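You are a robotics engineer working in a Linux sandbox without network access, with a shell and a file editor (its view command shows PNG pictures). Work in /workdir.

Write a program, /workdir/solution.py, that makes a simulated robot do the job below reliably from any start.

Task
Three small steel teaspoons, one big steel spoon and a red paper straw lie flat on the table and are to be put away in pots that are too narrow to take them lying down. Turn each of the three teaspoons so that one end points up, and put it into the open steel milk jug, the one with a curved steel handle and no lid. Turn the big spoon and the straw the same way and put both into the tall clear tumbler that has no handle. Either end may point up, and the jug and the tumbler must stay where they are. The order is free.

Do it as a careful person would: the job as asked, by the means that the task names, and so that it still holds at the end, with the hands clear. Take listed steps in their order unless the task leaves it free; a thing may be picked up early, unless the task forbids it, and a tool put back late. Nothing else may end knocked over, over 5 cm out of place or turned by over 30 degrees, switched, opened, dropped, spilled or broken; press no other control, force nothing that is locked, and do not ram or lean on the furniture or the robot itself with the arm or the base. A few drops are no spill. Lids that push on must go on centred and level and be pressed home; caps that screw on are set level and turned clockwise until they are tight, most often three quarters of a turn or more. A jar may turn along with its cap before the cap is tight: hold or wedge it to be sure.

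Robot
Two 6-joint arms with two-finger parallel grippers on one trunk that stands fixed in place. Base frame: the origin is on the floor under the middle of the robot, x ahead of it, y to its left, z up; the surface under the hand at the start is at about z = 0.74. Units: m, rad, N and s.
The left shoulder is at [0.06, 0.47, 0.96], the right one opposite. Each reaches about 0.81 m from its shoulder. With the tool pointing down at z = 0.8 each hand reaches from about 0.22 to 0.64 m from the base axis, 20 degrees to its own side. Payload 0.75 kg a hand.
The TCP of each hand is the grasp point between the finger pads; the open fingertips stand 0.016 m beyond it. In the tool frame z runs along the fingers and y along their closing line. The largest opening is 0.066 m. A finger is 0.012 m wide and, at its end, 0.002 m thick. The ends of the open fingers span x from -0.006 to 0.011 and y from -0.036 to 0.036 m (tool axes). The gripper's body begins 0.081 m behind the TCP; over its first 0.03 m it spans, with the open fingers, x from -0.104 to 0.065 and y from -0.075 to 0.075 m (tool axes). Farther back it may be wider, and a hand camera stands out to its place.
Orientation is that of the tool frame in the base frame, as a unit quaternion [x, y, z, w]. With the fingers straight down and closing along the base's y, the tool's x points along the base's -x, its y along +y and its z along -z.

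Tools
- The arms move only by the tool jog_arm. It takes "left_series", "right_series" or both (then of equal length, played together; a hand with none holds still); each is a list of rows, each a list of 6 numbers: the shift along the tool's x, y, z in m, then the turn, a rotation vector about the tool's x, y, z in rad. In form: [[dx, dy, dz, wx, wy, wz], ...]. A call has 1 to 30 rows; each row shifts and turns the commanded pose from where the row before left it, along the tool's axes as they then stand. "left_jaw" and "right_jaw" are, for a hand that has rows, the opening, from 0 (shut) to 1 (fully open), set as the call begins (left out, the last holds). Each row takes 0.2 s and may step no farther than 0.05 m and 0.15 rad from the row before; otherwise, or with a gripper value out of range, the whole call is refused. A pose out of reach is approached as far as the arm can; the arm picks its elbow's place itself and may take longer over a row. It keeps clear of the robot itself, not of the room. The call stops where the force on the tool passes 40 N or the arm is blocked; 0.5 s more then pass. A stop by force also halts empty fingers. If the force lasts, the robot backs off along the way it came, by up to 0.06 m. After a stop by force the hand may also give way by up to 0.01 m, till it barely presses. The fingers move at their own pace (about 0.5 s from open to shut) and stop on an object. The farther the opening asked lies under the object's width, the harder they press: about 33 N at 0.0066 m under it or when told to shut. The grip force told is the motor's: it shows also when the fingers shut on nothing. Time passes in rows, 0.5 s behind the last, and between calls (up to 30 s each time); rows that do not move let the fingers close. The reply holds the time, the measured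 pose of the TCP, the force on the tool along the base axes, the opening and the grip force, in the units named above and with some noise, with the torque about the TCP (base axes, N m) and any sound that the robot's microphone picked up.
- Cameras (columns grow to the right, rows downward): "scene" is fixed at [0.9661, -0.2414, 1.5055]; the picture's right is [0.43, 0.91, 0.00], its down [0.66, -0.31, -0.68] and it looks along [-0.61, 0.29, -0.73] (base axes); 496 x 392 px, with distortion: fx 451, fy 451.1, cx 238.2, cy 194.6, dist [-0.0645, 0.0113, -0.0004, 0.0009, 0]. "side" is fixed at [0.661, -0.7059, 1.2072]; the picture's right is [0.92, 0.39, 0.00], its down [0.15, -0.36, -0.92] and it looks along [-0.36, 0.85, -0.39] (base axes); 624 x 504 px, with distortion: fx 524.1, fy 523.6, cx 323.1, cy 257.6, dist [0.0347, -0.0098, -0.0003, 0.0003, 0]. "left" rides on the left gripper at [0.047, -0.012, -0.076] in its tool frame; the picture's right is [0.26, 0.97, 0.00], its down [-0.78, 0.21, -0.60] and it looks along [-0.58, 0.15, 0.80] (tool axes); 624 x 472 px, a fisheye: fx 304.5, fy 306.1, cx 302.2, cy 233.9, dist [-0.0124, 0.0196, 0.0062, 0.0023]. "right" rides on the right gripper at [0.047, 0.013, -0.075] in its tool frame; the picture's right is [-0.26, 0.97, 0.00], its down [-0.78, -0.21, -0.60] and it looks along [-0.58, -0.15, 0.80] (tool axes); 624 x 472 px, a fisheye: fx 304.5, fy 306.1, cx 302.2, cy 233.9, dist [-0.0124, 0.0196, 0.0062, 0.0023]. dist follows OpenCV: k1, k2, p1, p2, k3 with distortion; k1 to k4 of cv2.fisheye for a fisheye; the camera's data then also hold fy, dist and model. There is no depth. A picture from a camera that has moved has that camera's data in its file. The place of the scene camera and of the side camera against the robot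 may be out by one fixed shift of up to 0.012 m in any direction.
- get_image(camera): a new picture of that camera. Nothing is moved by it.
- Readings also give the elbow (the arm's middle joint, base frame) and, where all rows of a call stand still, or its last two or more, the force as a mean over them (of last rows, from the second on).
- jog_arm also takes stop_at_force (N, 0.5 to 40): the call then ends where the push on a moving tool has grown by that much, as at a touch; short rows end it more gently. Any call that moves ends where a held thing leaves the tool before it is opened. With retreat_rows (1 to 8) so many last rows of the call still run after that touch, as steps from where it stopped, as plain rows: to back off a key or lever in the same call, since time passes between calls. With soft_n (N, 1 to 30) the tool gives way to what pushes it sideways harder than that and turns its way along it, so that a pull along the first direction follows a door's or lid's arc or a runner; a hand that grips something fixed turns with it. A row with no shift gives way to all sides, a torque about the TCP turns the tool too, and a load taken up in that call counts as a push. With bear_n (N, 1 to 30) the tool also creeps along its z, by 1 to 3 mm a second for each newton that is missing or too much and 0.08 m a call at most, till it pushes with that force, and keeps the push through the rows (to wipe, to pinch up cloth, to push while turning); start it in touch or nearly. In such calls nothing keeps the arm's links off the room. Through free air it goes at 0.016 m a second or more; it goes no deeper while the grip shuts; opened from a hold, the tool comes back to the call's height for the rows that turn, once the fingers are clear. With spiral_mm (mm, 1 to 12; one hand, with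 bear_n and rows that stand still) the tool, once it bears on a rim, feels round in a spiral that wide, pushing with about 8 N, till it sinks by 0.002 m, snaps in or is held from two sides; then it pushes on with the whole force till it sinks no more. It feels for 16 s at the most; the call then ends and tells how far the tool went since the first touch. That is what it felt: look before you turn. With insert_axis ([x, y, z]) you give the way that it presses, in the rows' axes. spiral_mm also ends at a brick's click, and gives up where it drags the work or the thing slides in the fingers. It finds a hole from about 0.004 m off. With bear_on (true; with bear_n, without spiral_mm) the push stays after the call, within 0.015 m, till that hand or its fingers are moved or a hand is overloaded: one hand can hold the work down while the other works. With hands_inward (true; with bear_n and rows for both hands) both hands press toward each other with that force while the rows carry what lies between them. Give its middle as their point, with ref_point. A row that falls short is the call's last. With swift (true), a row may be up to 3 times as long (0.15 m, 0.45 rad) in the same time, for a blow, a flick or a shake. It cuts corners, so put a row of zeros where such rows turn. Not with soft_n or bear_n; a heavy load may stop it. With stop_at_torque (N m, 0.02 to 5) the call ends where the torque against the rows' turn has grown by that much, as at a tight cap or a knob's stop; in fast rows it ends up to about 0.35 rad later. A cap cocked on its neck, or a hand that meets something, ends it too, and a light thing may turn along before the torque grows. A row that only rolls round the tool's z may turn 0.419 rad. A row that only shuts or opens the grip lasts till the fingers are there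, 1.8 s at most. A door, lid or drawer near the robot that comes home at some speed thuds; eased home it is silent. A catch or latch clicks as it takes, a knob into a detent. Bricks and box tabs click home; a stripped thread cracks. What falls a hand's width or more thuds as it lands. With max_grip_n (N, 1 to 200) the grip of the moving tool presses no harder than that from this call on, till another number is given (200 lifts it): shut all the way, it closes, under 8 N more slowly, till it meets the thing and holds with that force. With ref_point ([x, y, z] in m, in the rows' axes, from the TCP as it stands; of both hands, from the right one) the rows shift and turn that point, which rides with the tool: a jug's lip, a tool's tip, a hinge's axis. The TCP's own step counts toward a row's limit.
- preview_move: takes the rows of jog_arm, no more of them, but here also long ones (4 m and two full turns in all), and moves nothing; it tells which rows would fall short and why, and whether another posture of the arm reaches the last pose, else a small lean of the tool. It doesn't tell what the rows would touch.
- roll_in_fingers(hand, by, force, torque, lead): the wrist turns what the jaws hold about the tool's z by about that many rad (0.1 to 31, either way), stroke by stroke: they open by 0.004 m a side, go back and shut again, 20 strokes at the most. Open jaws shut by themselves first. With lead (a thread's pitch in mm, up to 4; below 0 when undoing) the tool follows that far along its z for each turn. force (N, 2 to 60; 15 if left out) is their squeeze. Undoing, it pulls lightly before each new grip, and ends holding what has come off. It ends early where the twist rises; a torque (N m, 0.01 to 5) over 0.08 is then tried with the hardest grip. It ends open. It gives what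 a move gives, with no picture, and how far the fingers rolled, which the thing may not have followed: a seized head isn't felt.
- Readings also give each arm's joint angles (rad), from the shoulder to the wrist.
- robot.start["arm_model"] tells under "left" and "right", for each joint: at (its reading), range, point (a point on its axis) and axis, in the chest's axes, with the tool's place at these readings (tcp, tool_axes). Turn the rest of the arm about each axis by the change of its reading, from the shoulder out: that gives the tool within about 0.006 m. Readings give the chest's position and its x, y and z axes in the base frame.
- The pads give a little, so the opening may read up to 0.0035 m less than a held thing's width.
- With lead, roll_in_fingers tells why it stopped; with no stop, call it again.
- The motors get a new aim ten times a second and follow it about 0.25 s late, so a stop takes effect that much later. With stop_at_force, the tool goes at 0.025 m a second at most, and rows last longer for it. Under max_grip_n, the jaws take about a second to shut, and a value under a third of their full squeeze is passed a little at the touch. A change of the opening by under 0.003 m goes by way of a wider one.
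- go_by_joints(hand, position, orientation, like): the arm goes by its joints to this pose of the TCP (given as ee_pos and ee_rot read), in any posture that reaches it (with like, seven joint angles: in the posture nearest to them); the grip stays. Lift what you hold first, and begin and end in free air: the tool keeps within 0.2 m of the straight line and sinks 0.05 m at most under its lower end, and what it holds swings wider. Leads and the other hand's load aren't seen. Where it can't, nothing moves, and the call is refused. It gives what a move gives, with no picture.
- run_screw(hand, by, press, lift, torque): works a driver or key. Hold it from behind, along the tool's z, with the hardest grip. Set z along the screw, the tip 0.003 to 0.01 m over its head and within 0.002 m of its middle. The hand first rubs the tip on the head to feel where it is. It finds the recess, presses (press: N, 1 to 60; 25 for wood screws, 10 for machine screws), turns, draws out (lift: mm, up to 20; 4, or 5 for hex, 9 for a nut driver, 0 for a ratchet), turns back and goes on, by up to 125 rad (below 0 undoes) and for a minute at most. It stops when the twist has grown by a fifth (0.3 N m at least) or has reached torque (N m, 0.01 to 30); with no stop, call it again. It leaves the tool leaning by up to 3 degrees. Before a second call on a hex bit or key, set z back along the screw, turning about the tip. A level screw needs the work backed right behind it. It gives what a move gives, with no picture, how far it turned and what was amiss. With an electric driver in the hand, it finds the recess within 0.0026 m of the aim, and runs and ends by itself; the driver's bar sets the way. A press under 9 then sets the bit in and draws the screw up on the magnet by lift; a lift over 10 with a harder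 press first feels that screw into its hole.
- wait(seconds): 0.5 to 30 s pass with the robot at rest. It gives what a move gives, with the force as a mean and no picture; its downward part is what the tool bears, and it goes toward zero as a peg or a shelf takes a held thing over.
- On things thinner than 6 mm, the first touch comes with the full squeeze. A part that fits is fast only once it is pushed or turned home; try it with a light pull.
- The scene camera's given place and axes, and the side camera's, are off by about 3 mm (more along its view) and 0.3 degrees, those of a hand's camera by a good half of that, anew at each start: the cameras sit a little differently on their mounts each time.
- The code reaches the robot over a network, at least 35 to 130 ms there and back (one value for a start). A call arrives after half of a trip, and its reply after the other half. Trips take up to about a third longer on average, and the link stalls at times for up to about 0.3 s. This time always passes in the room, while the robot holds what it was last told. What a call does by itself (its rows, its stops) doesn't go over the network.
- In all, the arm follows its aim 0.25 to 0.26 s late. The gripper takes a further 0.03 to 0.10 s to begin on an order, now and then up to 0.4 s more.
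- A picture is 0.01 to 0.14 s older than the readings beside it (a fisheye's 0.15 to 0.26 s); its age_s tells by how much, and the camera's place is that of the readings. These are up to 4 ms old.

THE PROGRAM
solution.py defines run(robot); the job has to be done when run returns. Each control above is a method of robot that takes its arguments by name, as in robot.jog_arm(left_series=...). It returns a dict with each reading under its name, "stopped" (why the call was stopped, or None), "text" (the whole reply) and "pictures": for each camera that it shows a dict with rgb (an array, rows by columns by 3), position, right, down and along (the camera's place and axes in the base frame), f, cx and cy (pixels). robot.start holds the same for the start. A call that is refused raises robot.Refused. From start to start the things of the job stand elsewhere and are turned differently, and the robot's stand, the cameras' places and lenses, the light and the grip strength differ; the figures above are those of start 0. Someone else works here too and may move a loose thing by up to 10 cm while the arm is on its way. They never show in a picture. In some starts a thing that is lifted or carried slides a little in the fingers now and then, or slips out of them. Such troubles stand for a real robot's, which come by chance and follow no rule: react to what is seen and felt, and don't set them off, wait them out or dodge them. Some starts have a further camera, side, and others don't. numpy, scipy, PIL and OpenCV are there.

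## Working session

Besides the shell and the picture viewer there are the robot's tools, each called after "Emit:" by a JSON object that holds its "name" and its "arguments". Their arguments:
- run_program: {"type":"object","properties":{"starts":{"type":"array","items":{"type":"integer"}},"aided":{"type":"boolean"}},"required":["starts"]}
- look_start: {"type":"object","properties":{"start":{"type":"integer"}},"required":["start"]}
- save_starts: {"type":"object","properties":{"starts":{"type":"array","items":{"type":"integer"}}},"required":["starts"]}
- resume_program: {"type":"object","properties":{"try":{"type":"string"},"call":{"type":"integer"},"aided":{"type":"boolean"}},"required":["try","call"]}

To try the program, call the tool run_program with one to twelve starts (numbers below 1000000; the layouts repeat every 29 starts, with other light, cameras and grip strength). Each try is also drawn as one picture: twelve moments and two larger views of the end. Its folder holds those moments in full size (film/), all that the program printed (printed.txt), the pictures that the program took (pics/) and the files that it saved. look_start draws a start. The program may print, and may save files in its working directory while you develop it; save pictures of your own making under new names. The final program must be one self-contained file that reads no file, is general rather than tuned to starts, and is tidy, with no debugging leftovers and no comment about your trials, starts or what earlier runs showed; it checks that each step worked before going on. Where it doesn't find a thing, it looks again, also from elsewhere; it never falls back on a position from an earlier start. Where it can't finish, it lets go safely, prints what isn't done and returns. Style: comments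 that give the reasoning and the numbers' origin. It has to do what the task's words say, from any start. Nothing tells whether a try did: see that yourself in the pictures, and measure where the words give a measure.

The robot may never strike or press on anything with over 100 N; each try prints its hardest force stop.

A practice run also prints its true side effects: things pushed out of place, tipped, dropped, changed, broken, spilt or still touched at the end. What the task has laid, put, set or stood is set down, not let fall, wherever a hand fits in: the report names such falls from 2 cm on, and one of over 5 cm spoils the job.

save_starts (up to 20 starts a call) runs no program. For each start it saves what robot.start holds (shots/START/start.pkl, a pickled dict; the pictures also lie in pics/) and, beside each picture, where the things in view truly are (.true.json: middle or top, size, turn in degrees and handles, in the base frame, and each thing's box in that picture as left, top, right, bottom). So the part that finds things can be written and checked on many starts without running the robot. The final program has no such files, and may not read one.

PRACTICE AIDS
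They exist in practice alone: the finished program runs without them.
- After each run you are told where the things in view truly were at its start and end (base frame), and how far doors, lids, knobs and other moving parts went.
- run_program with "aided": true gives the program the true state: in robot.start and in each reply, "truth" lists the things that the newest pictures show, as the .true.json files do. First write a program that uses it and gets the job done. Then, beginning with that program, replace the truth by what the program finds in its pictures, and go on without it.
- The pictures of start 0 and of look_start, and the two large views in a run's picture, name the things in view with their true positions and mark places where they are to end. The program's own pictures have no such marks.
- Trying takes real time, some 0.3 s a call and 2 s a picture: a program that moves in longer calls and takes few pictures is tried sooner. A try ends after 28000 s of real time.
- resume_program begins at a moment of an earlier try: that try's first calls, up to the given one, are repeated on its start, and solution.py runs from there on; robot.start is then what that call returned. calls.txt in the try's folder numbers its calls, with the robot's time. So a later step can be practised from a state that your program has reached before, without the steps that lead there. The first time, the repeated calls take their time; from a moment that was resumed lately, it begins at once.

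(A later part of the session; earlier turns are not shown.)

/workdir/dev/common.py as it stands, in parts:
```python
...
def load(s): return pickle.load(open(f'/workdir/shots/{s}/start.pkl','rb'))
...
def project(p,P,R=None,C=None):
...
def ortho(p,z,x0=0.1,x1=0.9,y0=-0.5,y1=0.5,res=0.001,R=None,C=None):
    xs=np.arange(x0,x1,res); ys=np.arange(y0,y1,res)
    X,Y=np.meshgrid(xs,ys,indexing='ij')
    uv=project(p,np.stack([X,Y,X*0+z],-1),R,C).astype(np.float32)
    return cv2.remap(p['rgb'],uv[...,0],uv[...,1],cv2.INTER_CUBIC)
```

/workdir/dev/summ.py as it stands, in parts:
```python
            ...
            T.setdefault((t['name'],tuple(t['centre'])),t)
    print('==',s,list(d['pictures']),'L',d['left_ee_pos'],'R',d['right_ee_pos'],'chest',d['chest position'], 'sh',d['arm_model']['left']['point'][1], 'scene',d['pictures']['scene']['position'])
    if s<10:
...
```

View /workdir/v/lay.png

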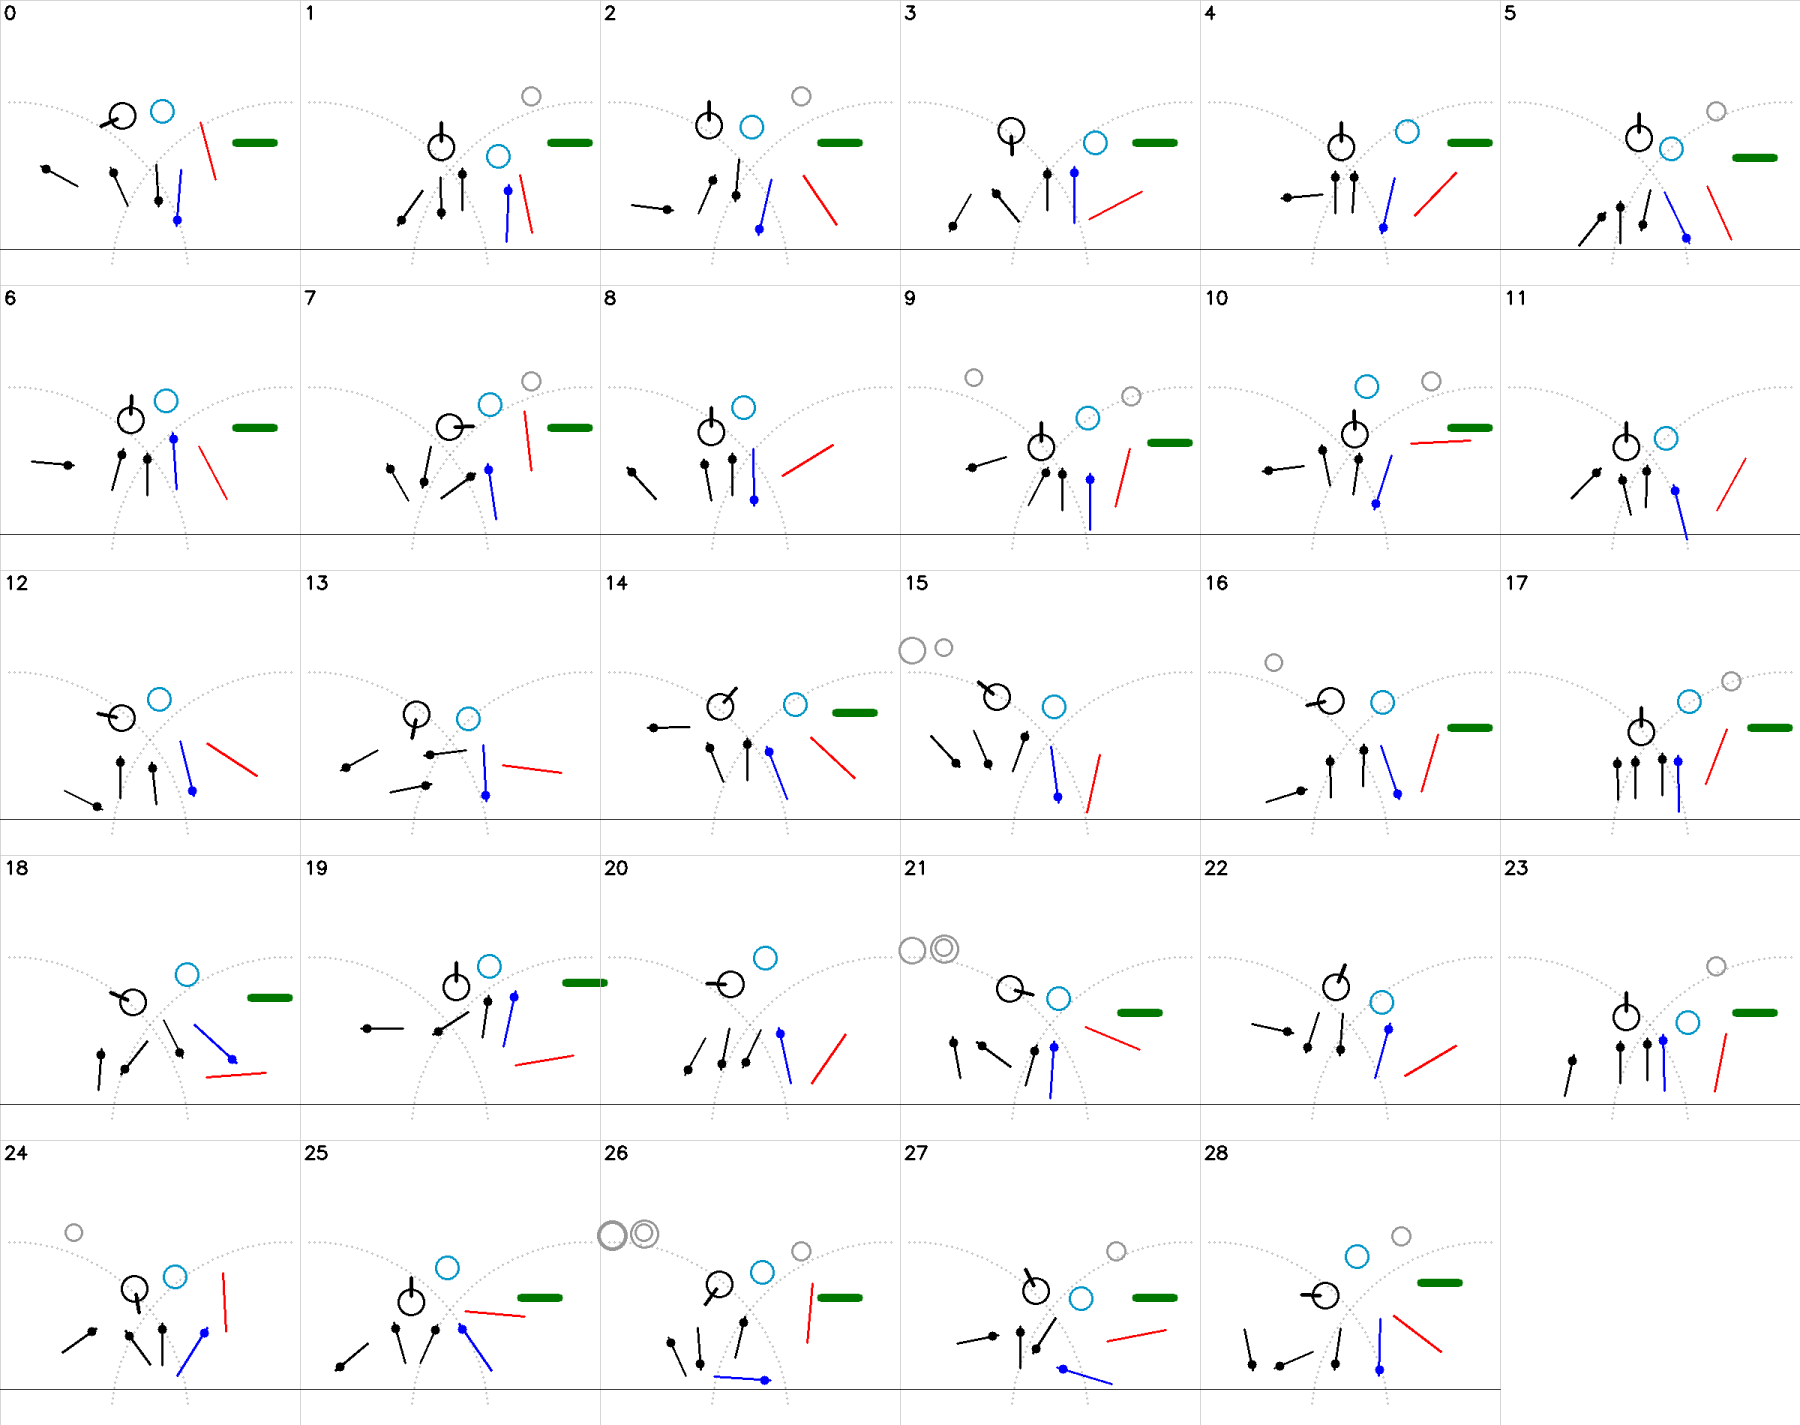

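```bash
cd /workdir; cat > dev/kin.py <<'E'
import numpy as np
from scipy.spatial.transform import Rotation as Rot
def rot(v): return Rot.from_rotvec(v).as_matrix()
def unit(v):
    v=np.asarray(v,float); return v/np.linalg.norm(v)
def tool_frame(heading,tilt):
    """tool -x along heading (housing side), z tilted toward heading"""
    a=np.array([np.cos(heading),np.sin(heading),0]); z=np.cos(tilt)*np.array([0,0,-1.])+np.sin(tilt)*a
    x=-(np.cos(tilt)*a+np.sin(tilt)*np.array([0,0,1.]))
    return np.column_stack([x,np.cross(z,x),z])
E
cat > dev/e1.py <<'E'
import pickle,time,os,sys
LOG=[]
def run(robot):
    print(os.getcwd(),sys.version,os.path.exists('/workdir/dev'))
    def rec(tag,r):
        LOG.append((tag,r)); return r
    rec('start',robot.start)
    r=rec('jog',robot.jog_arm(left_series=[[0,0,0.01,0,0,0]]))
    print(r['text']); print(list(r), list(r.get('pictures',{})))
    for i in range(3):
        r=rec('jog',robot.jog_arm(left_series=[[0,0,0,0,0,0]])); print(r['clock'],r['left_ee_pos'],r['left_ee_rot'],list(r.get('pictures',{})))
    r=rec('img',robot.get_image(camera='left')); print(r['text']); print(list(r))
    print(robot.preview_move(left_series=[[0.15,0,0.28,0,0,0]])['text'])
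    print(robot.preview_move(left_series=[[0.08,0,0.28,0,0,0],[0.01,0,0,0,0,0],[0.01,0,0,0,0,0],[0.01,0,0,0,0,0],[0.01,0,0,0,0,0],[0.01,0,0,0,0,0],[0.01,0,0,0,0,0]]))
    def go(h,p,hd,tilt):
        R=tool_frame(np.radians(hd),np.radians(tilt))
        try: r=rec(('go',h,p,R),robot.go_by_joints(hand=h,position=list(p),orientation=list(Rot.from_matrix(R).as_quat())))
        except robot.Refused as e:
            print('refused',h,p,hd,tilt,e); return
        print(h,p,hd,tilt,r['clock'],r['stopped'],np.round(np.array(r[h+'_ee_pos'])-p,4),np.round(np.degrees((Rot.from_quat(r[h+'_ee_rot'])*Rot.from_matrix(R).inv()).as_rotvec()),1),r[h+'_joint angles'],r[h+'_wrist_force'])
        rec(('img',h),robot.get_image(camera=h))
    go('right',(0.3,-0.4,1.05),0,0)
    for a in [((0.3,0.15,1.0),0,0),((0.3,0.15,0.9),0,0),((0.3,0.15,0.9),-50,0),((0.3,0.15,0.9),50,0),((0.33,0.1,0.85),0,0),((0.35,0.1,0.8),24,20),((0.4,0.1,0.9),-120,0),((0.4,0.15,0.9),150,0),((0.4,0.25,0.9),-60,30),((0.35,0.3,0.8),-40,35),((0.42,0.25,1.0),-40,0),((0.5,0.1,1.0),-40,20),((0.3,0.4,1.05),0,0)]:
        go('left',*a)
    rec('scene',robot.get_image(camera='scene'))
    for a in [((0.3,-0.15,1.0),0,0),((0.3,-0.15,0.9),0,0),((0.3,-0.15,0.9),50,0),((0.3,-0.15,0.9),-50,0),((0.4,-0.1,0.85),170,0),((0.42,-0.2,0.8),15,20),((0.42,-0.2,1.0),40,0),((0.5,-0.1,1.0),40,20),((0.3,-0.4,1.05),0,0)]:
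        go('right',*a)
    rec('scene',robot.get_image(camera='scene'))
    pickle.dump(LOG,open('log.pkl','wb'))
E
cat dev/kin.py dev/e1.py > solution.py
```

```text
(no output)
```

Emit:
{"name": "run_program", "arguments": {"starts": [0], "aided": true}}

```text
start 0: the program ran to its end; ended at 48 s after 55 calls; force stops 0; side effects: none; picture: runs/003_start0/film.png
truly, at the start (base frame, m): teaspoon middle [0.381, -0.025, 0.747], turned -176.0 degrees; steel milk jug middle [0.605, 0.108, 0.796], turned 116.0 degrees; teaspoon middle [0.377, 0.102, 0.747], turned 24.0 degrees; teaspoon middle [0.412, 0.302, 0.747], turned 61.0 degrees; dessert spoon middle [0.34, -0.096, 0.749], turned 176.0 degrees; tall tumbler middle [0.628, -0.042, 0.798], turned 97.0 degrees; paper straw middle [0.496, -0.194, 0.743], turned 15.0 degrees; frother switch middle [0.525, -0.36, 0.769], slid to 0.0 (shut 0.0, open 0.008); battery milk frother middle [0.525, -0.349, 0.753], turned -90.0 degrees
truly, at the end (base frame, m): teaspoon middle [0.381, -0.025, 0.747], turned -176.0 degrees; steel milk jug middle [0.605, 0.108, 0.796], turned 116.0 degrees; teaspoon middle [0.37, 0.044, 0.747], turned 27.0 degrees; teaspoon middle [0.412, 0.302, 0.747], turned 61.0 degrees; dessert spoon middle [0.34, -0.096, 0.749], turned 176.0 degrees; tall tumbler middle [0.628, -0.042, 0.798], turned 97.0 degrees; paper straw middle [0.496, -0.194, 0.743], turned 15.0 degrees; frother switch middle [0.525, -0.36, 0.769], slid to 0.0 (shut 0.0, open 0.008); battery milk frother middle [0.525, -0.349, 0.753], turned -90.0 degrees; frother whisk middle [0.525, -0.48, 0.753], turned to -0.0 degrees (shut 0.0, open 360.0)
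truly, parts that move: frother switch slides from 0 (shut) to 8 (open) mm: 0 at the start, 0 to 0 on the way, 0 at the end; frother whisk turns from 0 (shut) to 360 (open) degrees: -0 at the start, -0 to -0 on the way, -0 at the end; moka pot lid turns from 0 (shut) to 112 (open) degrees: -0 at the start, -0 to -0 on the way, -0 at the end
ft (0.35, 0.1, 0.8) 24 20 13.9 None [-0.0001  0.0013 -0.0023] [0.2 0.4 0.3] [1.049, 0.618, 0.0, 1.614, -0.433, 0.929, 1.737] [1.4, -3.1, 4.5]
left (0.4, 0.1, 0.9) -120 0 17.0 None [-0.0048  0.0035 -0.0249] [2.5 1.7 0. ] [0.833, 0.62, 0.0, 1.276, -0.009, 1.3, -1.26] [-2.3, 0.6, -7.5]
left (0.4, 0.15, 0.9) 150 0 19.1 None [-0.0029  0.001  -0.0196] [1.8 2.  0.2] [0.757, 0.501, 0.0, 1.463, 0.0, 1.225, -2.906] [14.3, -14.7, -2.0]
left (0.4, 0.25, 0.9) -60 30 21.3 None [-0.0033 -0.0006 -0.0125] [ 0.9  1.7 -0.6] [0.436, 0.103, 0.0, 2.149, 0.572, 0.56, -1.058] [12.7, -6.4, -3.7]
left (0.35, 0.3, 0.8) -40 35 23.4 None [ 0.0013  0.0008 -0.0007] [ 0.2 -0.1  0.4] [0.445, 0.194, 0.0, 2.578, -0.55, -0.262, 0.328] [2.0, -1.8, 5.8]
left (0.42, 0.25, 1.0) -40 0 26.2 None [-0.001   0.0026 -0.0064] [0.6 0.6 0.1] [0.546, 0.229, 0.0, 1.492, -0.005, 1.436, -0.15] [-13.1, 8.7, -5.3]
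left (0.5, 0.1, 1.0) -40 20 27.6 None [-0.0019  0.0039 -0.0092] [ 1.1  1.  -0. ] [0.696, 0.55, 0.0, 1.035, -0.003, 1.234, -0.002] [-15.2, 13.0, -4.8]
left (0.3, 0.4, 1.05) 0 0 29.5 None [ 0.0032 -0.0013 -0.0046] [ 0.3  0.9 -0.3] [0.284, -0.335, 0.0, 1.965, 0.0, 1.527, 0.279] [11.2, -4.5, 3.4]
right (0.3, -0.15, 1.0) 0 0 31.3 None [-0.0013 -0.0055 -0.0045] [-1.1  0.7  0.1] [0.922, 0.15, 0.0, 1.597, -0.002, 1.417, 0.92] [-9.4, -12.9, -3.6]
right (0.3, -0.15, 0.9) 0 0 32.5 None [ 0.001  -0.0007  0.0007] [-0.2  0.1  0.1] [0.925, 0.255, 0.0, 1.782, -0.002, 1.11, 0.923] [2.8, 1.6, 6.6]
right (0.3, -0.15, 0.9) 50 0 34.0 None [ 0.0002 -0.0011 -0.0023] [-0.3  0.1 -0.6] [0.925, 0.257, 0.0, 1.791, -0.002, 1.1, 0.063] [3.9, 2.9, 5.2]
right (0.3, -0.15, 0.9) -50 0 36.1 None [-0.0001 -0.0014 -0.0028] [-0.3  0.2  0.5] [0.925, 0.257, 0.0, 1.792, 0.002, 1.1, 1.789] [0.2, 1.0, 2.6]
right (0.4, -0.1, 0.85) 170 0 39.9 None [-0.0048 -0.0028 -0.0064] [-0.7  0.6 -0.4] [0.831, 0.639, 0.0, 1.351, -0.002, 1.169, -2.129] [-14.8, -14.6, 2.2]
right (0.42, -0.2, 0.8) 15 20 42.8 None [-0.0058 -0.0037 -0.0184] [-1.6  1.8  0.2] [0.712, 0.483, 0.0, 1.943, -0.337, 0.466, 0.724] [11.3, 11.5, -9.2]
right (0.42, -0.2, 1.0) 40 0 44.8 None [-0.0017 -0.0001 -0.0244] [-2.2  2.3 -0.2] [0.648, 0.365, 0.0, 1.354, -0.005, 1.478, -0.047] [-0.5, 0.7, -9.4]
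right (0.5, -0.1, 1.0) 40 20 46.0 None [-0.0021 -0.0045 -0.0088] [-1.2  1.3  0.1] [0.695, 0.55, 0.0, 1.033, 0.002, 1.239, -0.005] [-18.2, -15.2, -5.4]
right (0.3, -0.4, 1.05) 0 0 48.0 None [ 0.0035  0.0023 -0.0053] [-0.3  0.8  0.3] [0.288, -0.335, 0.0, 1.967, 0.0, 1.525, 0.281] [13.3, 5.3, 4.1]
```

```bash
cd /workdir; ls runs/003_start0 runs/003_start0/* | head -40 | tr '\n' ' '; head -c 5000 runs/003_start0/printed.txt; head -12 runs/003_start0/calls.txt | cut -c1-200
```

```text
runs/003_start0/calls.txt runs/003_start0/film.png runs/003_start0/log.pkl runs/003_start0/printed.txt runs/003_start0/solution.py  runs/003_start0: calls.txt film film.png log.pkl pics printed.txt solution.py  runs/003_start0/film: 00_0s.png 01_5s.png 02_11s.png 03_17s.png 04_23s.png 05_30s.png 06_30s.png 07_36s.png 08_43s.png 09_48s.png 10_48s.png 11_48s.png  runs/003_start0/pics: 000_left.json 000_left.png 000_right.json 000_right.png 000_scene.json 000_scene.png 000_side.json 000_side.png 005_left.json 005_left.png /workdir/runs/003_start0 3.13.15 (main, Aug  5 2026, 12:25:43) [GCC 15.3.0] True
clock: 0.8
left_ee_pos: [0.3105, 0.1721, 1.0637]
left_ee_rot: [0.0, 1.0, 0.004, -0.004]
left_wrist_force: [4.9, -4.9, 6.9]
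left_moment: [0.3, 0.19, 0.0]
left_finger_gap: 0.066
left_grip_force: 0.1
left_joint angles: [0.873, 0.108, 0.0, 1.424, 0.0, 1.62, 0.871]
left_elbow: [0.1183, 0.398, 1.252]
right_ee_pos: [0.3394, -0.1026, 1.0404]
right_ee_rot: [-0.001, 1.0, -0.005, -0.002]
right_wrist_force: [4.6, 5.2, 5.2]
right_moment: [-0.26, 0.28, 0.02]
right_finger_gap: 0.0663
right_grip_force: 0.0
right_joint angles: [0.922, 0.374, 0.0, 1.122, -0.002, 1.66, 0.92]
right_elbow: [0.16, -0.3374, 1.2186]
left joints allow a turn about the tool's z of: [3.84, -2.094]
chest position: [0.0001, -0.0, 0.9599]
chest axes: [[1.0, 0.0, 0.0], [0.0, 1.0, 0.0], [0.0, 0.0, 1.0]]
['stopped', 'text', 'clock', 'left_ee_pos', 'left_ee_rot', 'left_wrist_force', 'left_moment', 'left_finger_gap', 'left_grip_force', 'left_joint angles', 'left_elbow', 'right_ee_pos', 'right_ee_rot', 'right_wrist_force', 'right_moment', 'right_finger_gap', 'right_grip_force', 'right_joint angles', 'right_elbow', "left joints allow a turn about the tool's z of", 'chest position', 'chest axes', 'truth', 'pictures'] []
1.6 [0.3104, 0.1721, 1.0632] [0.0, 1.0, 0.004, -0.004] []
2.4 [0.3104, 0.1721, 1.063] [0.0, 1.0, 0.004, -0.004] []
3.1 [0.3103, 0.1721, 1.0628] [0.0, 1.0, 0.004, -0.004] []
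taken
['stopped', 'text', 'taken', 'truth', 'pictures']
left hand would fall short: row 1 (row 1: the arm would meet the robot's body; short by 0.062 m and 0.0 rad; no clear posture reaches the last pose from here)
{'stopped': None, 'text': "left hand would fall short: row 4, 5, 6, 7 (row 4: the arm would meet the robot's body; short by 0.005 m and 0.0 rad; no clear posture reaches the last pose from here)", 'left hand would fall short': "row 4, 5, 6, 7 (row 4: the arm would meet the robot's body; short by 0.005 m and 0.0 rad; no clear posture reaches the last pose from here)", 'truth': [{'name': 'teaspoon', 'centre': [0.381, -0.025, 0.747], 'size': [0.14, 0.029, 0.014], 'yaw': -176.0, 'tilt': 0, 'foot_top_z': [0.74, 0.754], 'handles': [[0.4, -0.023, 0.747]]}, {'name': 'steel milk jug', 'centre': [0.605, 0.108, 0.796], 'size': [0.125, 0.086, 0.11], 'yaw': 116.0, 'tilt': 0, 'foot_top_z': [0.741, 0.852], 'handles': [[0.579, 0.162, 0.811]]}, {'name': 'teaspoon', 'centre': [0.377, 0.102, 0.747], 'size': [0.14, 0.029, 0.014], 'yaw': 24.0, 'tilt': 0, 'foot_top_z': [0.74, 0.754], 'handles': [[0.359, 0.094, 0.747]]}, {'name': 'teaspoon', 'centre': [0.412, 0.302, 0.747], 'size': [0.14, 0.029, 0.014], 'yaw': 61.0, 'tilt': 0, 'foot_top_z': [0.74, 0.754], 'handles': [[0.403, 0.285, 0.747]]}, {'name': 'dessert spoon', 'centre': [0.34, -0.096, 0.749], 'size': [0.189, 0.039, 0.018], 'yaw': 176.0, 'tilt': 0, 'foot_top_z': [0.74, 0.758], 'handles': [[0.366, -0.098, 0.748]]}, {'name': 'tall tumbler', 'centre': [0.628, -0.042, 0.798], 'size': [0.078, 0.076, 0.115], 'yaw': 97.0, 'tilt': 0, 'foot_top_z': [0.74, 0.855]}, {'name': 'paper straw', 'centre': [0.496, -0.194, 0.743], 'size': [0.197, 0.006, 0.006], 'yaw': 15.0, 'tilt': 0, 'foot_top_z': [0.74, 0.746]}, {'name': 'frother switch', 'centre':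 [0.525, -0.36, 0.769], 'moves': 'slides', 'axis': [0.0, -1.0, 0.0], 'now': 0.0, 'shut_open': [0.0, 0.008]}, {'name': 'battery milk frother', 'centre': [0.525, -0.349, 0.753], 'size': [0.127, 0.03, 0.026], 'yaw': -90.0, 'tilt': 0, 'foot_top_z': [0.74, 0.766]}], 'pictures': {}}
right (0.3, -0.4, 1.05) 0 0 5.1 None [ 0.0018  0.002  -0.0056] [-0.5  1.5  0.1] [0.29, -0.332, 0.0, 1.965, 0.0, 1.536, 0.288] [11.8, 4.4, 6.8]
left (0.3, 0.15, 1.0) 0 0 6.2 None [0.0008 0.0011 0.    ] [0.5 0.2 0.1] [0.925, 0.154, 0.0, 1.576, 0.0, 1.419, 0.927] [1.6, -0.4, 5.6]
left (0.3, 0.15, 0.9) 0 0 7.4 None [0.0007 0.0009 0.0001] [0.5 0.2 0.2] [0.925, 0.257, 0.0, 1.782, -0.002, 1.112, 0.927] [1.3, -2.2, 5.3]
left (0.3, 0.15, 0.9) -50 0 8.9 None [-0.0009  0.0015 -0.0032] [0.3 0.5 0.2] [0.927, 0.258, 0.0, 1.792, 0.002, 1.103, 0.056] [-2.5, 1.2, 2.9]
left (0.3, 0.15, 0.9) 50 0 11.0 None [-0.0014  0.0016 -0.0037] [ 0.5  0.6 -0.7] [0.927, 0.26, 0.0, 1.791, 0.003, 1.105, 1.784] [-1.3, 1.6, 1.7]
left (0.33, 0.1, 0.85) 0 0 12.5 None [-0.0028  0.0054 -0.0049] [1.1 0.7 0.6] [0.939, 0.501, 0.0, 1.592, 0.0, 1.072, 0.948] [-8.1, 12.7, 2.0]
left (0.35, 0.1, 0.8) 24 20 13.9 None [-0.0001  0.0013 -0.0023] [0.2 0.4 0.3] [1.049, 0.618, 0.0, 1.614, -0.433, 0.929, 1.737] [1.4, -3.1, 4.5]
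left (0.4, 0.1, 0.9) -120 0 17.0 None [-0.0048  0.0035 -0.0249] [2.5 1.7 0. ] [0.833, 0.62, 0.0, 1.276, -0.009, 1.3, -1.26] [-2.3, 0.6, -7.5]
left (0.4, 0.15, 0.9) 150 0 19.1 None [-0.0029  0.001  -0.0196] [1.8 2.  0.2] [0.757, 0.501, 0.0, 1.463, 0.0, 1.225, -2.906] [14.3, -14.7, -2.0]
left (0.4, 0.25, 0.9) -60 30 21.3 None [-0.0033 -0.0006 -0.0125] [ 0.9  1.7 -0.6] [0.436, 0.103, 0.0, 2.149, 0.572, 0.56, -1.058] [12.7, -6.4, -3.7]
left (0.35, 0.3, 0.8) -40 35 23.4 None [ 0.0013  0.0001 0.8 s jog_arm
2 1.6 s jog_arm
3 2.4 s jog_arm
4 3.1 s jog_arm
5 3.2 s get_image
6 3.3 s preview_move
7 3.4 s preview_move
8 5.1 s go_by_joints
9 5.2 s get_image
10 6.2 s go_by_joints
11 6.2 s get_image
12 7.4 s go_by_joints
```

```bash
cd /workdir; cat > dev/v1.py <<'E'
import sys; sys.path.insert(0,'dev')
from common import *
L=pickle.load(open(sys.argv[1],'rb')); idx=[int(a) for a in sys.argv[2].split(',')]
P=[(t,r) for t,r in L if t[0]=='img' and t!='img']
ims=[]
for i in idx:
    t,r=P[i]; p=r['pictures'][t[1]]; im=p['rgb'][:,:,::-1].copy()
    for th in r['truth']:
        if 'size' not in th: continue
        c=np.array(th['centre']); a=np.radians(th['yaw']); u=np.array([np.cos(a),np.sin(a),0]); l=th['size'][0]/2
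        if 'spoon' in th['name'] or 'straw' in th['name']: pts=[c+u*l,c-u*l]
        elif 'tumbler' in th['name']: pts=[[c[0]+.038*np.cos(b),c[1]+.038*np.sin(b),.855] for b in np.arange(0,6.28,.5)]
        else: continue
        for q in project(p,pts): cv2.circle(im,tuple(int(v) for v in q),2,(0,255,0),-1)
    cv2.putText(im,str(i),(5,20),0,0.7,(0,255,255),2); ims.append(im)
cv2.imwrite('v/m.png',np.vstack([np.hstack(ims[i:i+3]) for i in range(0,len(ims),3)]))
E
python3 dev/v1.py runs/003_start0/log.pkl 0,2,5,7,11,18
```

```text
(no output)
```

View /workdir/v/m.png

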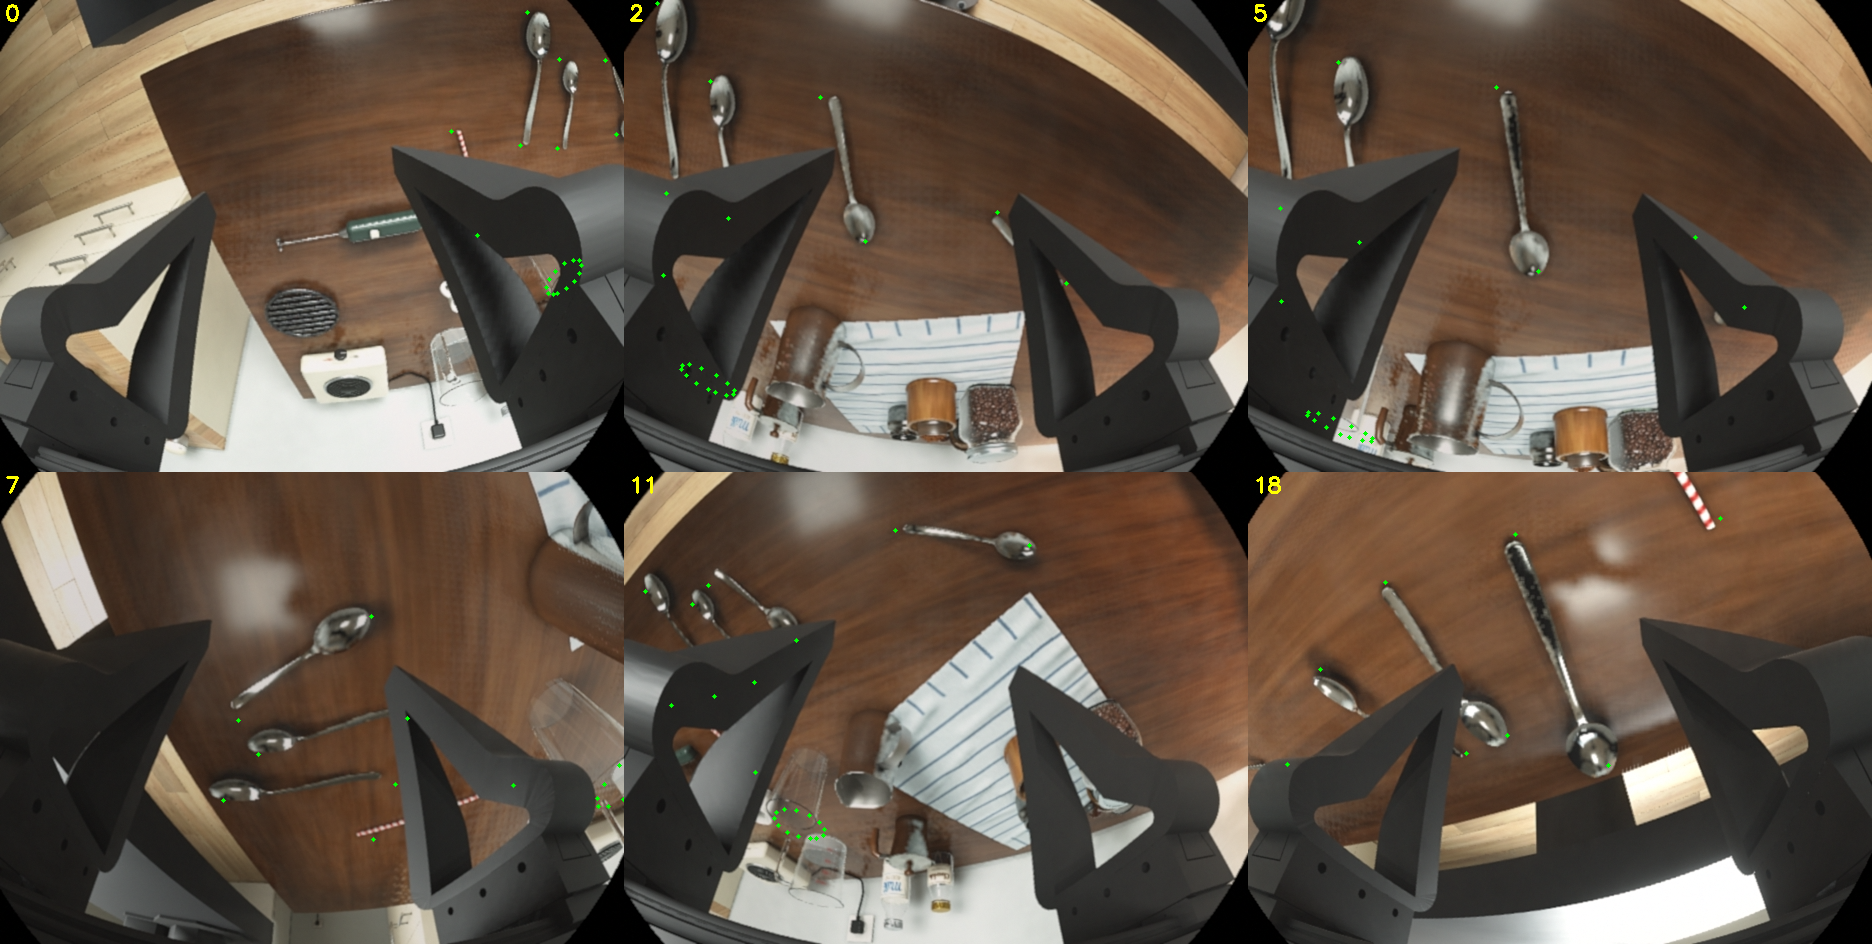

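```bash
cd /workdir; cat > dev/v2.py <<'E'
import sys; sys.path.insert(0,'dev')
from common import *
L=pickle.load(open(sys.argv[1],'rb'))
P=[r['pictures'][t[1]] for t,r in L if t[0]=='img' and t!='img']
S=L[0][1]['pictures']
ims=[]
for p in [P[1],P[2],P[11],S['left'],S['scene'],S['side']]:
    o=ortho(p,.74,.15,.7,-.2,.4).astype(np.float32)
    g=np.log(o[...,0]-o[...,2]*0+o[...,1]+10)
    h=cv2.GaussianBlur(g,(0,0),1.5)-cv2.GaussianBlur(g,(0,0),8)
    ims.append(np.clip(128+h*2000,0,255).astype(np.uint8))
cv2.imwrite('v/m.png',np.vstack([np.hstack(ims[i:i+3]) for i in range(0,len(ims),3)]))
E
python3 dev/v2.py runs/003_start0/log.pkl
```

```text
(no output)
```

View /workdir/v/m.png

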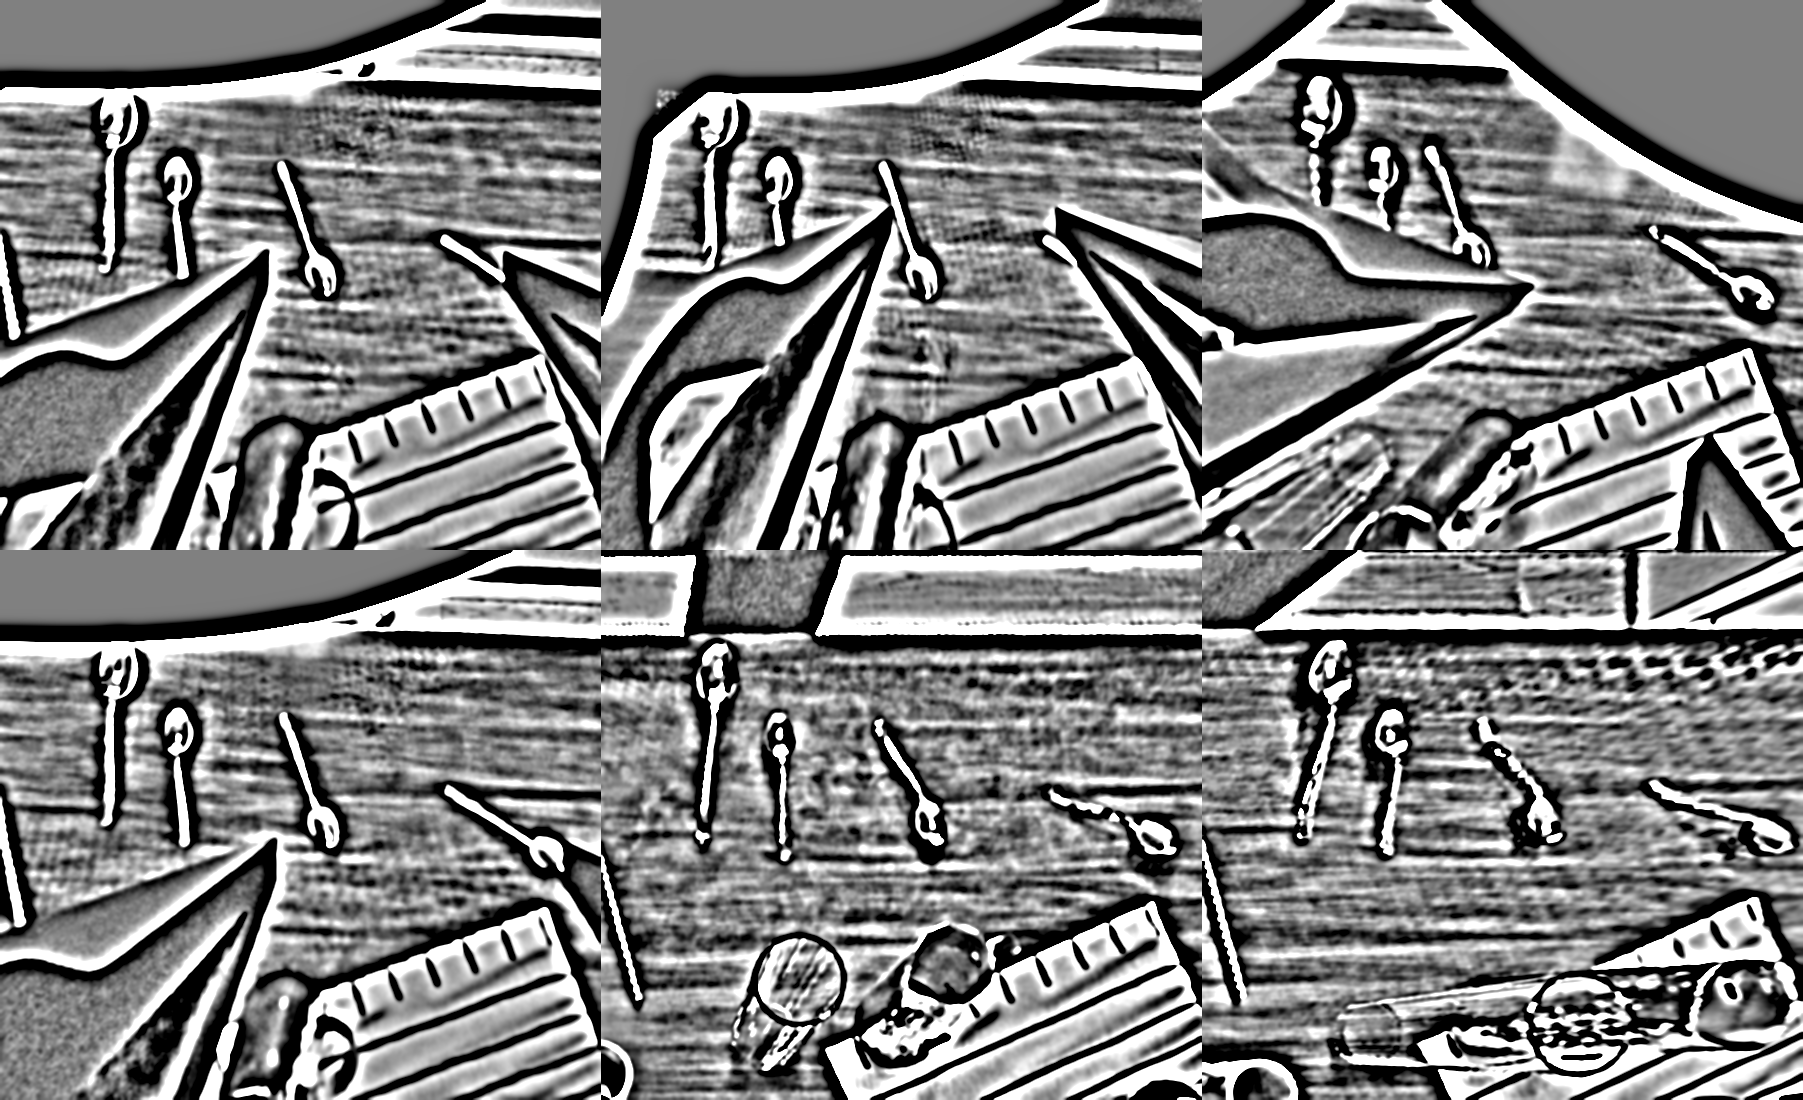

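```bash
cd /workdir; cat > dev/ba.py <<'E'
import sys; sys.path.insert(0,'/workdir/dev')
from common import *
from scipy.optimize import least_squares
from scipy.sparse import lil_matrix
Z=.74; RES=.002; X0,X1,Y0,Y1=.16,.85,-.56,.6
xs=np.arange(X0,X1,RES); ys=np.arange(Y0,Y1,RES); GX,GY=np.meshgrid(xs,ys,indexing='ij'); GP=np.stack([GX,GY,GX*0+Z],-1)
def camR(p):
    R=np.array([p['right'],p['down'],p['along']]).T; u,_,v=np.linalg.svd(R); return u@v
def feat(p,R,C):
    rgb=cv2.GaussianBlur(p['rgb'].astype(np.float32),(0,0),.7)
    r,g,b=rgb[...,0],rgb[...,1],rgb[...,2]
    wood=((r-b)/(r+b+10)>.12)
    ok=(wood|(g>130)).astype(np.uint8)
    ok=cv2.erode(ok,np.ones((5,5),np.uint8)).astype(np.float32)
    uv=project(p,GP,R,C).astype(np.float32)
    front=((GP-C)@R[:,2]>0.02)&((C[2]-Z)/np.linalg.norm(GP-C,axis=-1)>.3)
    G=cv2.remap(np.log(r+g+10),uv[...,0],uv[...,1],cv2.INTER_LINEAR)
    M=cv2.remap(ok,uv[...,0],uv[...,1],cv2.INTER_LINEAR)*front
    M=(M>.99).astype(np.float32)
    bl=lambda a,s:cv2.GaussianBlur(a*M,(0,0),s)/(cv2.GaussianBlur(M,(0,0),s)+1e-4)
    h=np.tanh((bl(G,.7)-bl(G,4))/.04)*M
    return h.astype(np.float32),M
def match(A,B,S,W=20):
    out=[]
    for i in range(W+S,len(xs)-W-S,W):
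        for j in range(W+S,len(ys)-W-S,W):
            if A[1][i-W:i+W+1,j-W:j+W+1].mean()<.75 or B[1][i-W:i+W+1,j-W:j+W+1].mean()<.75: continue
            c=cv2.matchTemplate(B[0][i-W-S:i+W+S+1,j-W-S:j+W+S+1],A[0][i-W:i+W+1,j-W:j+W+1],cv2.TM_CCOEFF_NORMED)
            a,b=np.unravel_index(c.argmax(),c.shape)
            if c[a,b]<.45 or min(a,b)==0 or max(a,b)==2*S: continue
            g=np.array([c[a+1,b]-c[a-1,b],c[a,b+1]-c[a,b-1]])/2
            hxy=(c[a+1,b+1]+c[a-1,b-1]-c[a+1,b-1]-c[a-1,b+1])/4
            H=-np.array([[c[a+1,b]+c[a-1,b]-2*c[a,b],hxy],[hxy,c[a,b+1]+c[a,b-1]-2*c[a,b]]])
            w,v=np.linalg.eigh(H)
            if w[0]<=1e-4: continue
            d=np.clip(np.linalg.solve(H,g),-1,1)+[a-S,b-S]
            Wt=(v*np.sqrt(w/(1.05-c[a,b]))).T/RES*3
            out.append((xs[i],ys[j],xs[i]+d[0]*RES,ys[j]+d[1]*RES,*Wt.ravel()))
    return np.array(out).reshape(-1,8)
def ba(P,fixed,verbose=True):
    n=len(P); R0=np.array([camR(p) for p in P]); C0=np.array([p['position'] for p in P]); x=np.zeros((n,6))
    pose=lambda x:(Rot.from_rotvec(x[:,:3]).as_matrix()@R0,C0+x[:,3:])
    sig=np.array([[.005]*3+[.006]*3 if f else [.06]*3+[.015]*3 for f in fixed])
    for S in (14,8,4):
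        R,C=pose(x); F=[feat(p,R[i],C[i]) for i,p in enumerate(P)]
        I,J,DA,DB,WT=[],[],[],[],[]
        for i in range(n):
            for j in range(i):
                m=match(F[i],F[j],S)
                if len(m)<3: continue
                I+=[i]*len(m); J+=[j]*len(m)
                DA.append((np.c_[m[:,:2],m[:,0]*0+Z]-C[i])@R[i]); DB.append((np.c_[m[:,2:4],m[:,0]*0+Z]-C[j])@R[j]); WT.append(m[:,4:].reshape(-1,2,2))
        I,J=np.array(I),np.array(J); DA,DB,WT=map(np.concatenate,(DA,DB,WT))
        def hit(R,C,I,D):
            d=np.einsum('nij,nj->ni',R[I],D); t=(Z-C[I,2])/d[:,2]; r=d*t[:,None]
            Pm=np.zeros((len(I),2,3)); Pm[:,0,0]=Pm[:,1,1]=1; Pm[:,:,2]=-d[:,:2]/d[:,2:]
            K=np.stack([np.cross(np.eye(3)[k],r) for k in range(3)],-1)
            return (C[I]+r)[:,:2],np.concatenate([Pm@K,Pm],-1)
        for it in range(25):
            R,C=pose(x); a,Ja=hit(R,C,I,DA); b,Jb=hit(R,C,J,DB)
            e=np.einsum('nij,nj->ni',WT,a-b); sc=max(1,10*.7**it) if S==14 else max(1,3*.7**it)
            w=1/(1+(e**2).sum(1)/sc**2)
            Jm=np.zeros((len(I),2,n,6)); k=np.arange(len(I)); Jm[k,:,I]=WT@Ja; Jm[k,:,J]=-WT@Jb
            Jm=(Jm*np.sqrt(w)[:,None,None,None]).reshape(-1,n*6); ee=(e*np.sqrt(w)[:,None]).ravel()
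            H=Jm.T@Jm*.2+np.diag(1/sig.ravel()**2); x=x-np.linalg.solve(H,Jm.T@ee*.2+(x/sig**2).ravel()).reshape(n,6)
        if verbose: print(S,len(I),'inl',(w>.3).mean(),np.median(np.abs(a-b),0))
    sd=np.sqrt(np.diag(np.linalg.inv(H))).reshape(n,6)
    return pose(x),x,sd,np.bincount(np.r_[I,J],np.r_[w,w],n)
if __name__=='__main__':
    L=pickle.load(open(sys.argv[1],'rb')); S=L[0][1]
    P=[S['pictures'][c] for c in('scene','side','left','right')]; meta=[None,None,('left',S),('right',S)]
    for t,r in L:
        if t[0]=='go': last=r
        if t[0]=='img' and t!='img': P.append(r['pictures'][t[1]]); meta.append((t[1],last))
    (R,C),x,sd,cnt=ba(P,[m is None for m in meta])
    np.set_printoptions(precision=1,suppress=True,linewidth=200)
    out=[]
    for i,m in enumerate(meta):
        if m is None: print('fix',np.degrees(x[i,:3]),x[i,3:]*1000); continue
        h,r=m; t=np.array(r[h+'_ee_pos']); dt=C[i]+Rot.from_rotvec(x[i,:3]).apply(t-P[i]['position'])-t
        print(h,int(cnt[i]),'rot',np.degrees(x[i,:3]),'tcp',dt*1000,'sd',np.degrees(sd[i,:3]),sd[i,3:]*1000,r[h+'_joint angles'])
        out.append((h,r[h+'_joint angles'],x[i,:3],dt,sd[i],r[h+'_wrist_force'],r[h+'_moment']))
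    pickle.dump((out,S['arm_model'],P,R,C),open(sys.argv[1].replace('log','ba'),'wb'))
E
time python3 dev/ba.py runs/003_start0/log.pkl
```

```text
14 9199 inl 0.8198717251875204 [0.00025544 0.00118196]
8 10042 inl 0.8588926508663612 [0.00015511 0.00097225]
4 9752 inl 0.8947908121410992 [0.00014349 0.0008696 ]
fix [ 0.   0.  -0.1] [-11.5  -3.6  -5.6]
fix [ 0.1  0.1 -0.1] [-5.1  4.2 -5.2]
left 882 rot [-1.1  0.7  2.9] tcp [ 2.6 -2.6  0.9] sd [0.1 0.1 0.2] [2.8 2.9 1.8] [0.873, 0.108, 0.0, 1.396, 0.0, 1.649, 0.871]
right 811 rot [-1.9 -0.9 -0. ] tcp [ 6.4  1.8 -3.3] sd [0.1 0.1 0.2] [2.6 2.6 1.6] [0.922, 0.374, 0.0, 1.122, 0.0, 1.66, 0.92]
right 414 rot [-2.1 -0.1  0.3] tcp [ 8.1  7.3 -2.8] sd [0.1 0.1 0.2] [2.8 2.8 1.7] [0.29, -0.332, 0.0, 1.965, 0.0, 1.536, 0.288]
left 810 rot [-1.1  0.7  3.2] tcp [ 3.4 -1.6  5.7] sd [0.  0.1 0.2] [2.8 2.8 1.5] [0.925, 0.154, 0.0, 1.576, 0.0, 1.419, 0.927]
left 583 rot [-1.1  0.7  3.3] tcp [ 2.2 -4.1  4.9] sd [0.1 0.  0.2] [2.8 2.8 1.1] [0.925, 0.257, 0.0, 1.782, -0.002, 1.112, 0.927]
left 504 rot [-1.2  0.6  4. ] tcp [ 3.  -2.9  2.3] sd [0.  0.1 0.2] [2.8 2.9 1.1] [0.927, 0.258, 0.0, 1.792, 0.002, 1.103, 0.056]
left 481 rot [-1.   0.8  3.1] tcp [ 2.6 -5.9  2.4] sd [0.1 0.1 0.2] [2.7 2.8 1.1] [0.927, 0.26, 0.0, 1.791, 0.003, 1.105, 1.784]
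left 460 rot [-1.1  0.7  3.9] tcp [ 1.5 -2.9  3.8] sd [0.1 0.  0.2] [2.7 2.7 0.8] [0.939, 0.501, 0.0, 1.592, 0.0, 1.072, 0.948]
left 246 rot [-1.8  0.8  3.3] tcp [ 0.  -3.9  2.1] sd [0.2 0.1 0.2] [2.7 2.7 0.6] [1.049, 0.618, 0.0, 1.614, -0.433, 0.929, 1.737]
left 475 rot [-1.3  0.4  3.7] tcp [ 4.5 -0.8  1.2] sd [0.  0.1 0.2] [2.7 2.8 0.9] [0.833, 0.62, 0.0, 1.276, -0.009, 1.3, -1.26]
left 296 rot [-1.   0.8  3.6] tcp [ 4.9 -5.7  1.5] sd [0.1 0.1 0.2] [2.6 2.8 1. ] [0.757, 0.501, 0.0, 1.463, 0.0, 1.225, -2.906]
left 460 rot [-1.4  0.7  2.2] tcp [ 4.3 -1.3  0.8] sd [0.1 0.1 0.2] [2.9 3.2 0.9] [0.436, 0.103, 0.0, 2.149, 0.572, 0.56, -1.058]
left 146 rot [-1.9  0.5  3.9] tcp [ 4.5 -0.8  1.6] sd [0.3 0.4 0.3] [3.  3.4 1.2] [0.445, 0.194, 0.0, 2.578, -0.55, -0.262, 0.328]
left 522 rot [-1.1 -0.   3.2] tcp [ 2.8 -2.6 -0.2] sd [0.1 0.1 0.2] [2.8 3.1 1.4] [0.546, 0.229, 0.0, 1.492, -0.005, 1.436, -0.15]
left 439 rot [-1.7  1.1  2.9] tcp [-1.4  3.9 -0. ] sd [0.1 0.1 0.2] [2.7 2.8 1.4] [0.696, 0.55, 0.0, 1.035, -0.003, 1.234, -0.002]
left 571 rot [-0.9 -0.1  2.8] tcp [ 4.5 -6.4  1.2] sd [0.1 0.1 0.2] [3.1 3.4 1.7] [0.284, -0.335, 0.0, 1.965, 0.0, 1.527, 0.279]
right 670 rot [-1.8 -0.9  0.3] tcp [ 9.4 -3.5 -1.7] sd [0.1 0.1 0.2] [2.6 2.6 1.4] [0.922, 0.15, 0.0, 1.597, -0.002, 1.417, 0.92]
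right 486 rot [-1.8 -0.8  0.9] tcp [7.6 2.6 3.4] sd [0.1 0.1 0.2] [2.6 2.6 1. ] [0.925, 0.255, 0.0, 1.782, -0.002, 1.11, 0.923]
right 650 rot [-1.8 -0.7  0.1] tcp [ 6.7  1.5 -1.5] sd [0.  0.1 0.2] [2.6 2.6 1. ] [0.925, 0.257, 0.0, 1.791, -0.002, 1.1, 0.063]
right 384 rot [-1.9 -0.8  1.3] tcp [ 8.   1.7 -1.7] sd [0.1 0.1 0.2] [2.6 2.6 1.1] [0.925, 0.257, 0.0, 1.792, 0.002, 1.1, 1.789]
right 256 rot [-1.8 -0.6  0.7] tcp [ 5.1 -0.4 -0.6] sd [0.1 0.1 0.2] [2.5 2.5 0.8] [0.831, 0.639, 0.0, 1.351, -0.002, 1.169, -2.129]
right 104 rot [-1.6 -0.2  2. ] tcp [2.8 5.4 0.3] sd [0.3 0.4 0.3] [2.6 2.7 1.3] [0.712, 0.483, 0.0, 1.943, -0.337, 0.466, 0.724]
right 413 rot [-2.  -0.7  0.2] tcp [ 5.   1.4 -4.7] sd [0.1 0.1 0.2] [2.5 2.5 1.3] [0.648, 0.365, 0.0, 1.354, -0.005, 1.478, -0.047]
right 494 rot [-2.6  0.4  0.1] tcp [-1.6 -3.6 -4.1] sd [0.1 0.1 0.2] [2.6 2.5 1.4] [0.695, 0.55, 0.0, 1.033, 0.002, 1.239, -0.005]
right 411 rot [-2.1  0.1  0.5] tcp [ 8.7  5.9 -3.2] sd [0.1 0.1 0.2] [2.8 2.8 1.7] [0.288, -0.335, 0.0, 1.967, 0.0, 1.525, 0.281]
real	1m36.458s
user	1m38.225s
sys	0m1.280s
```

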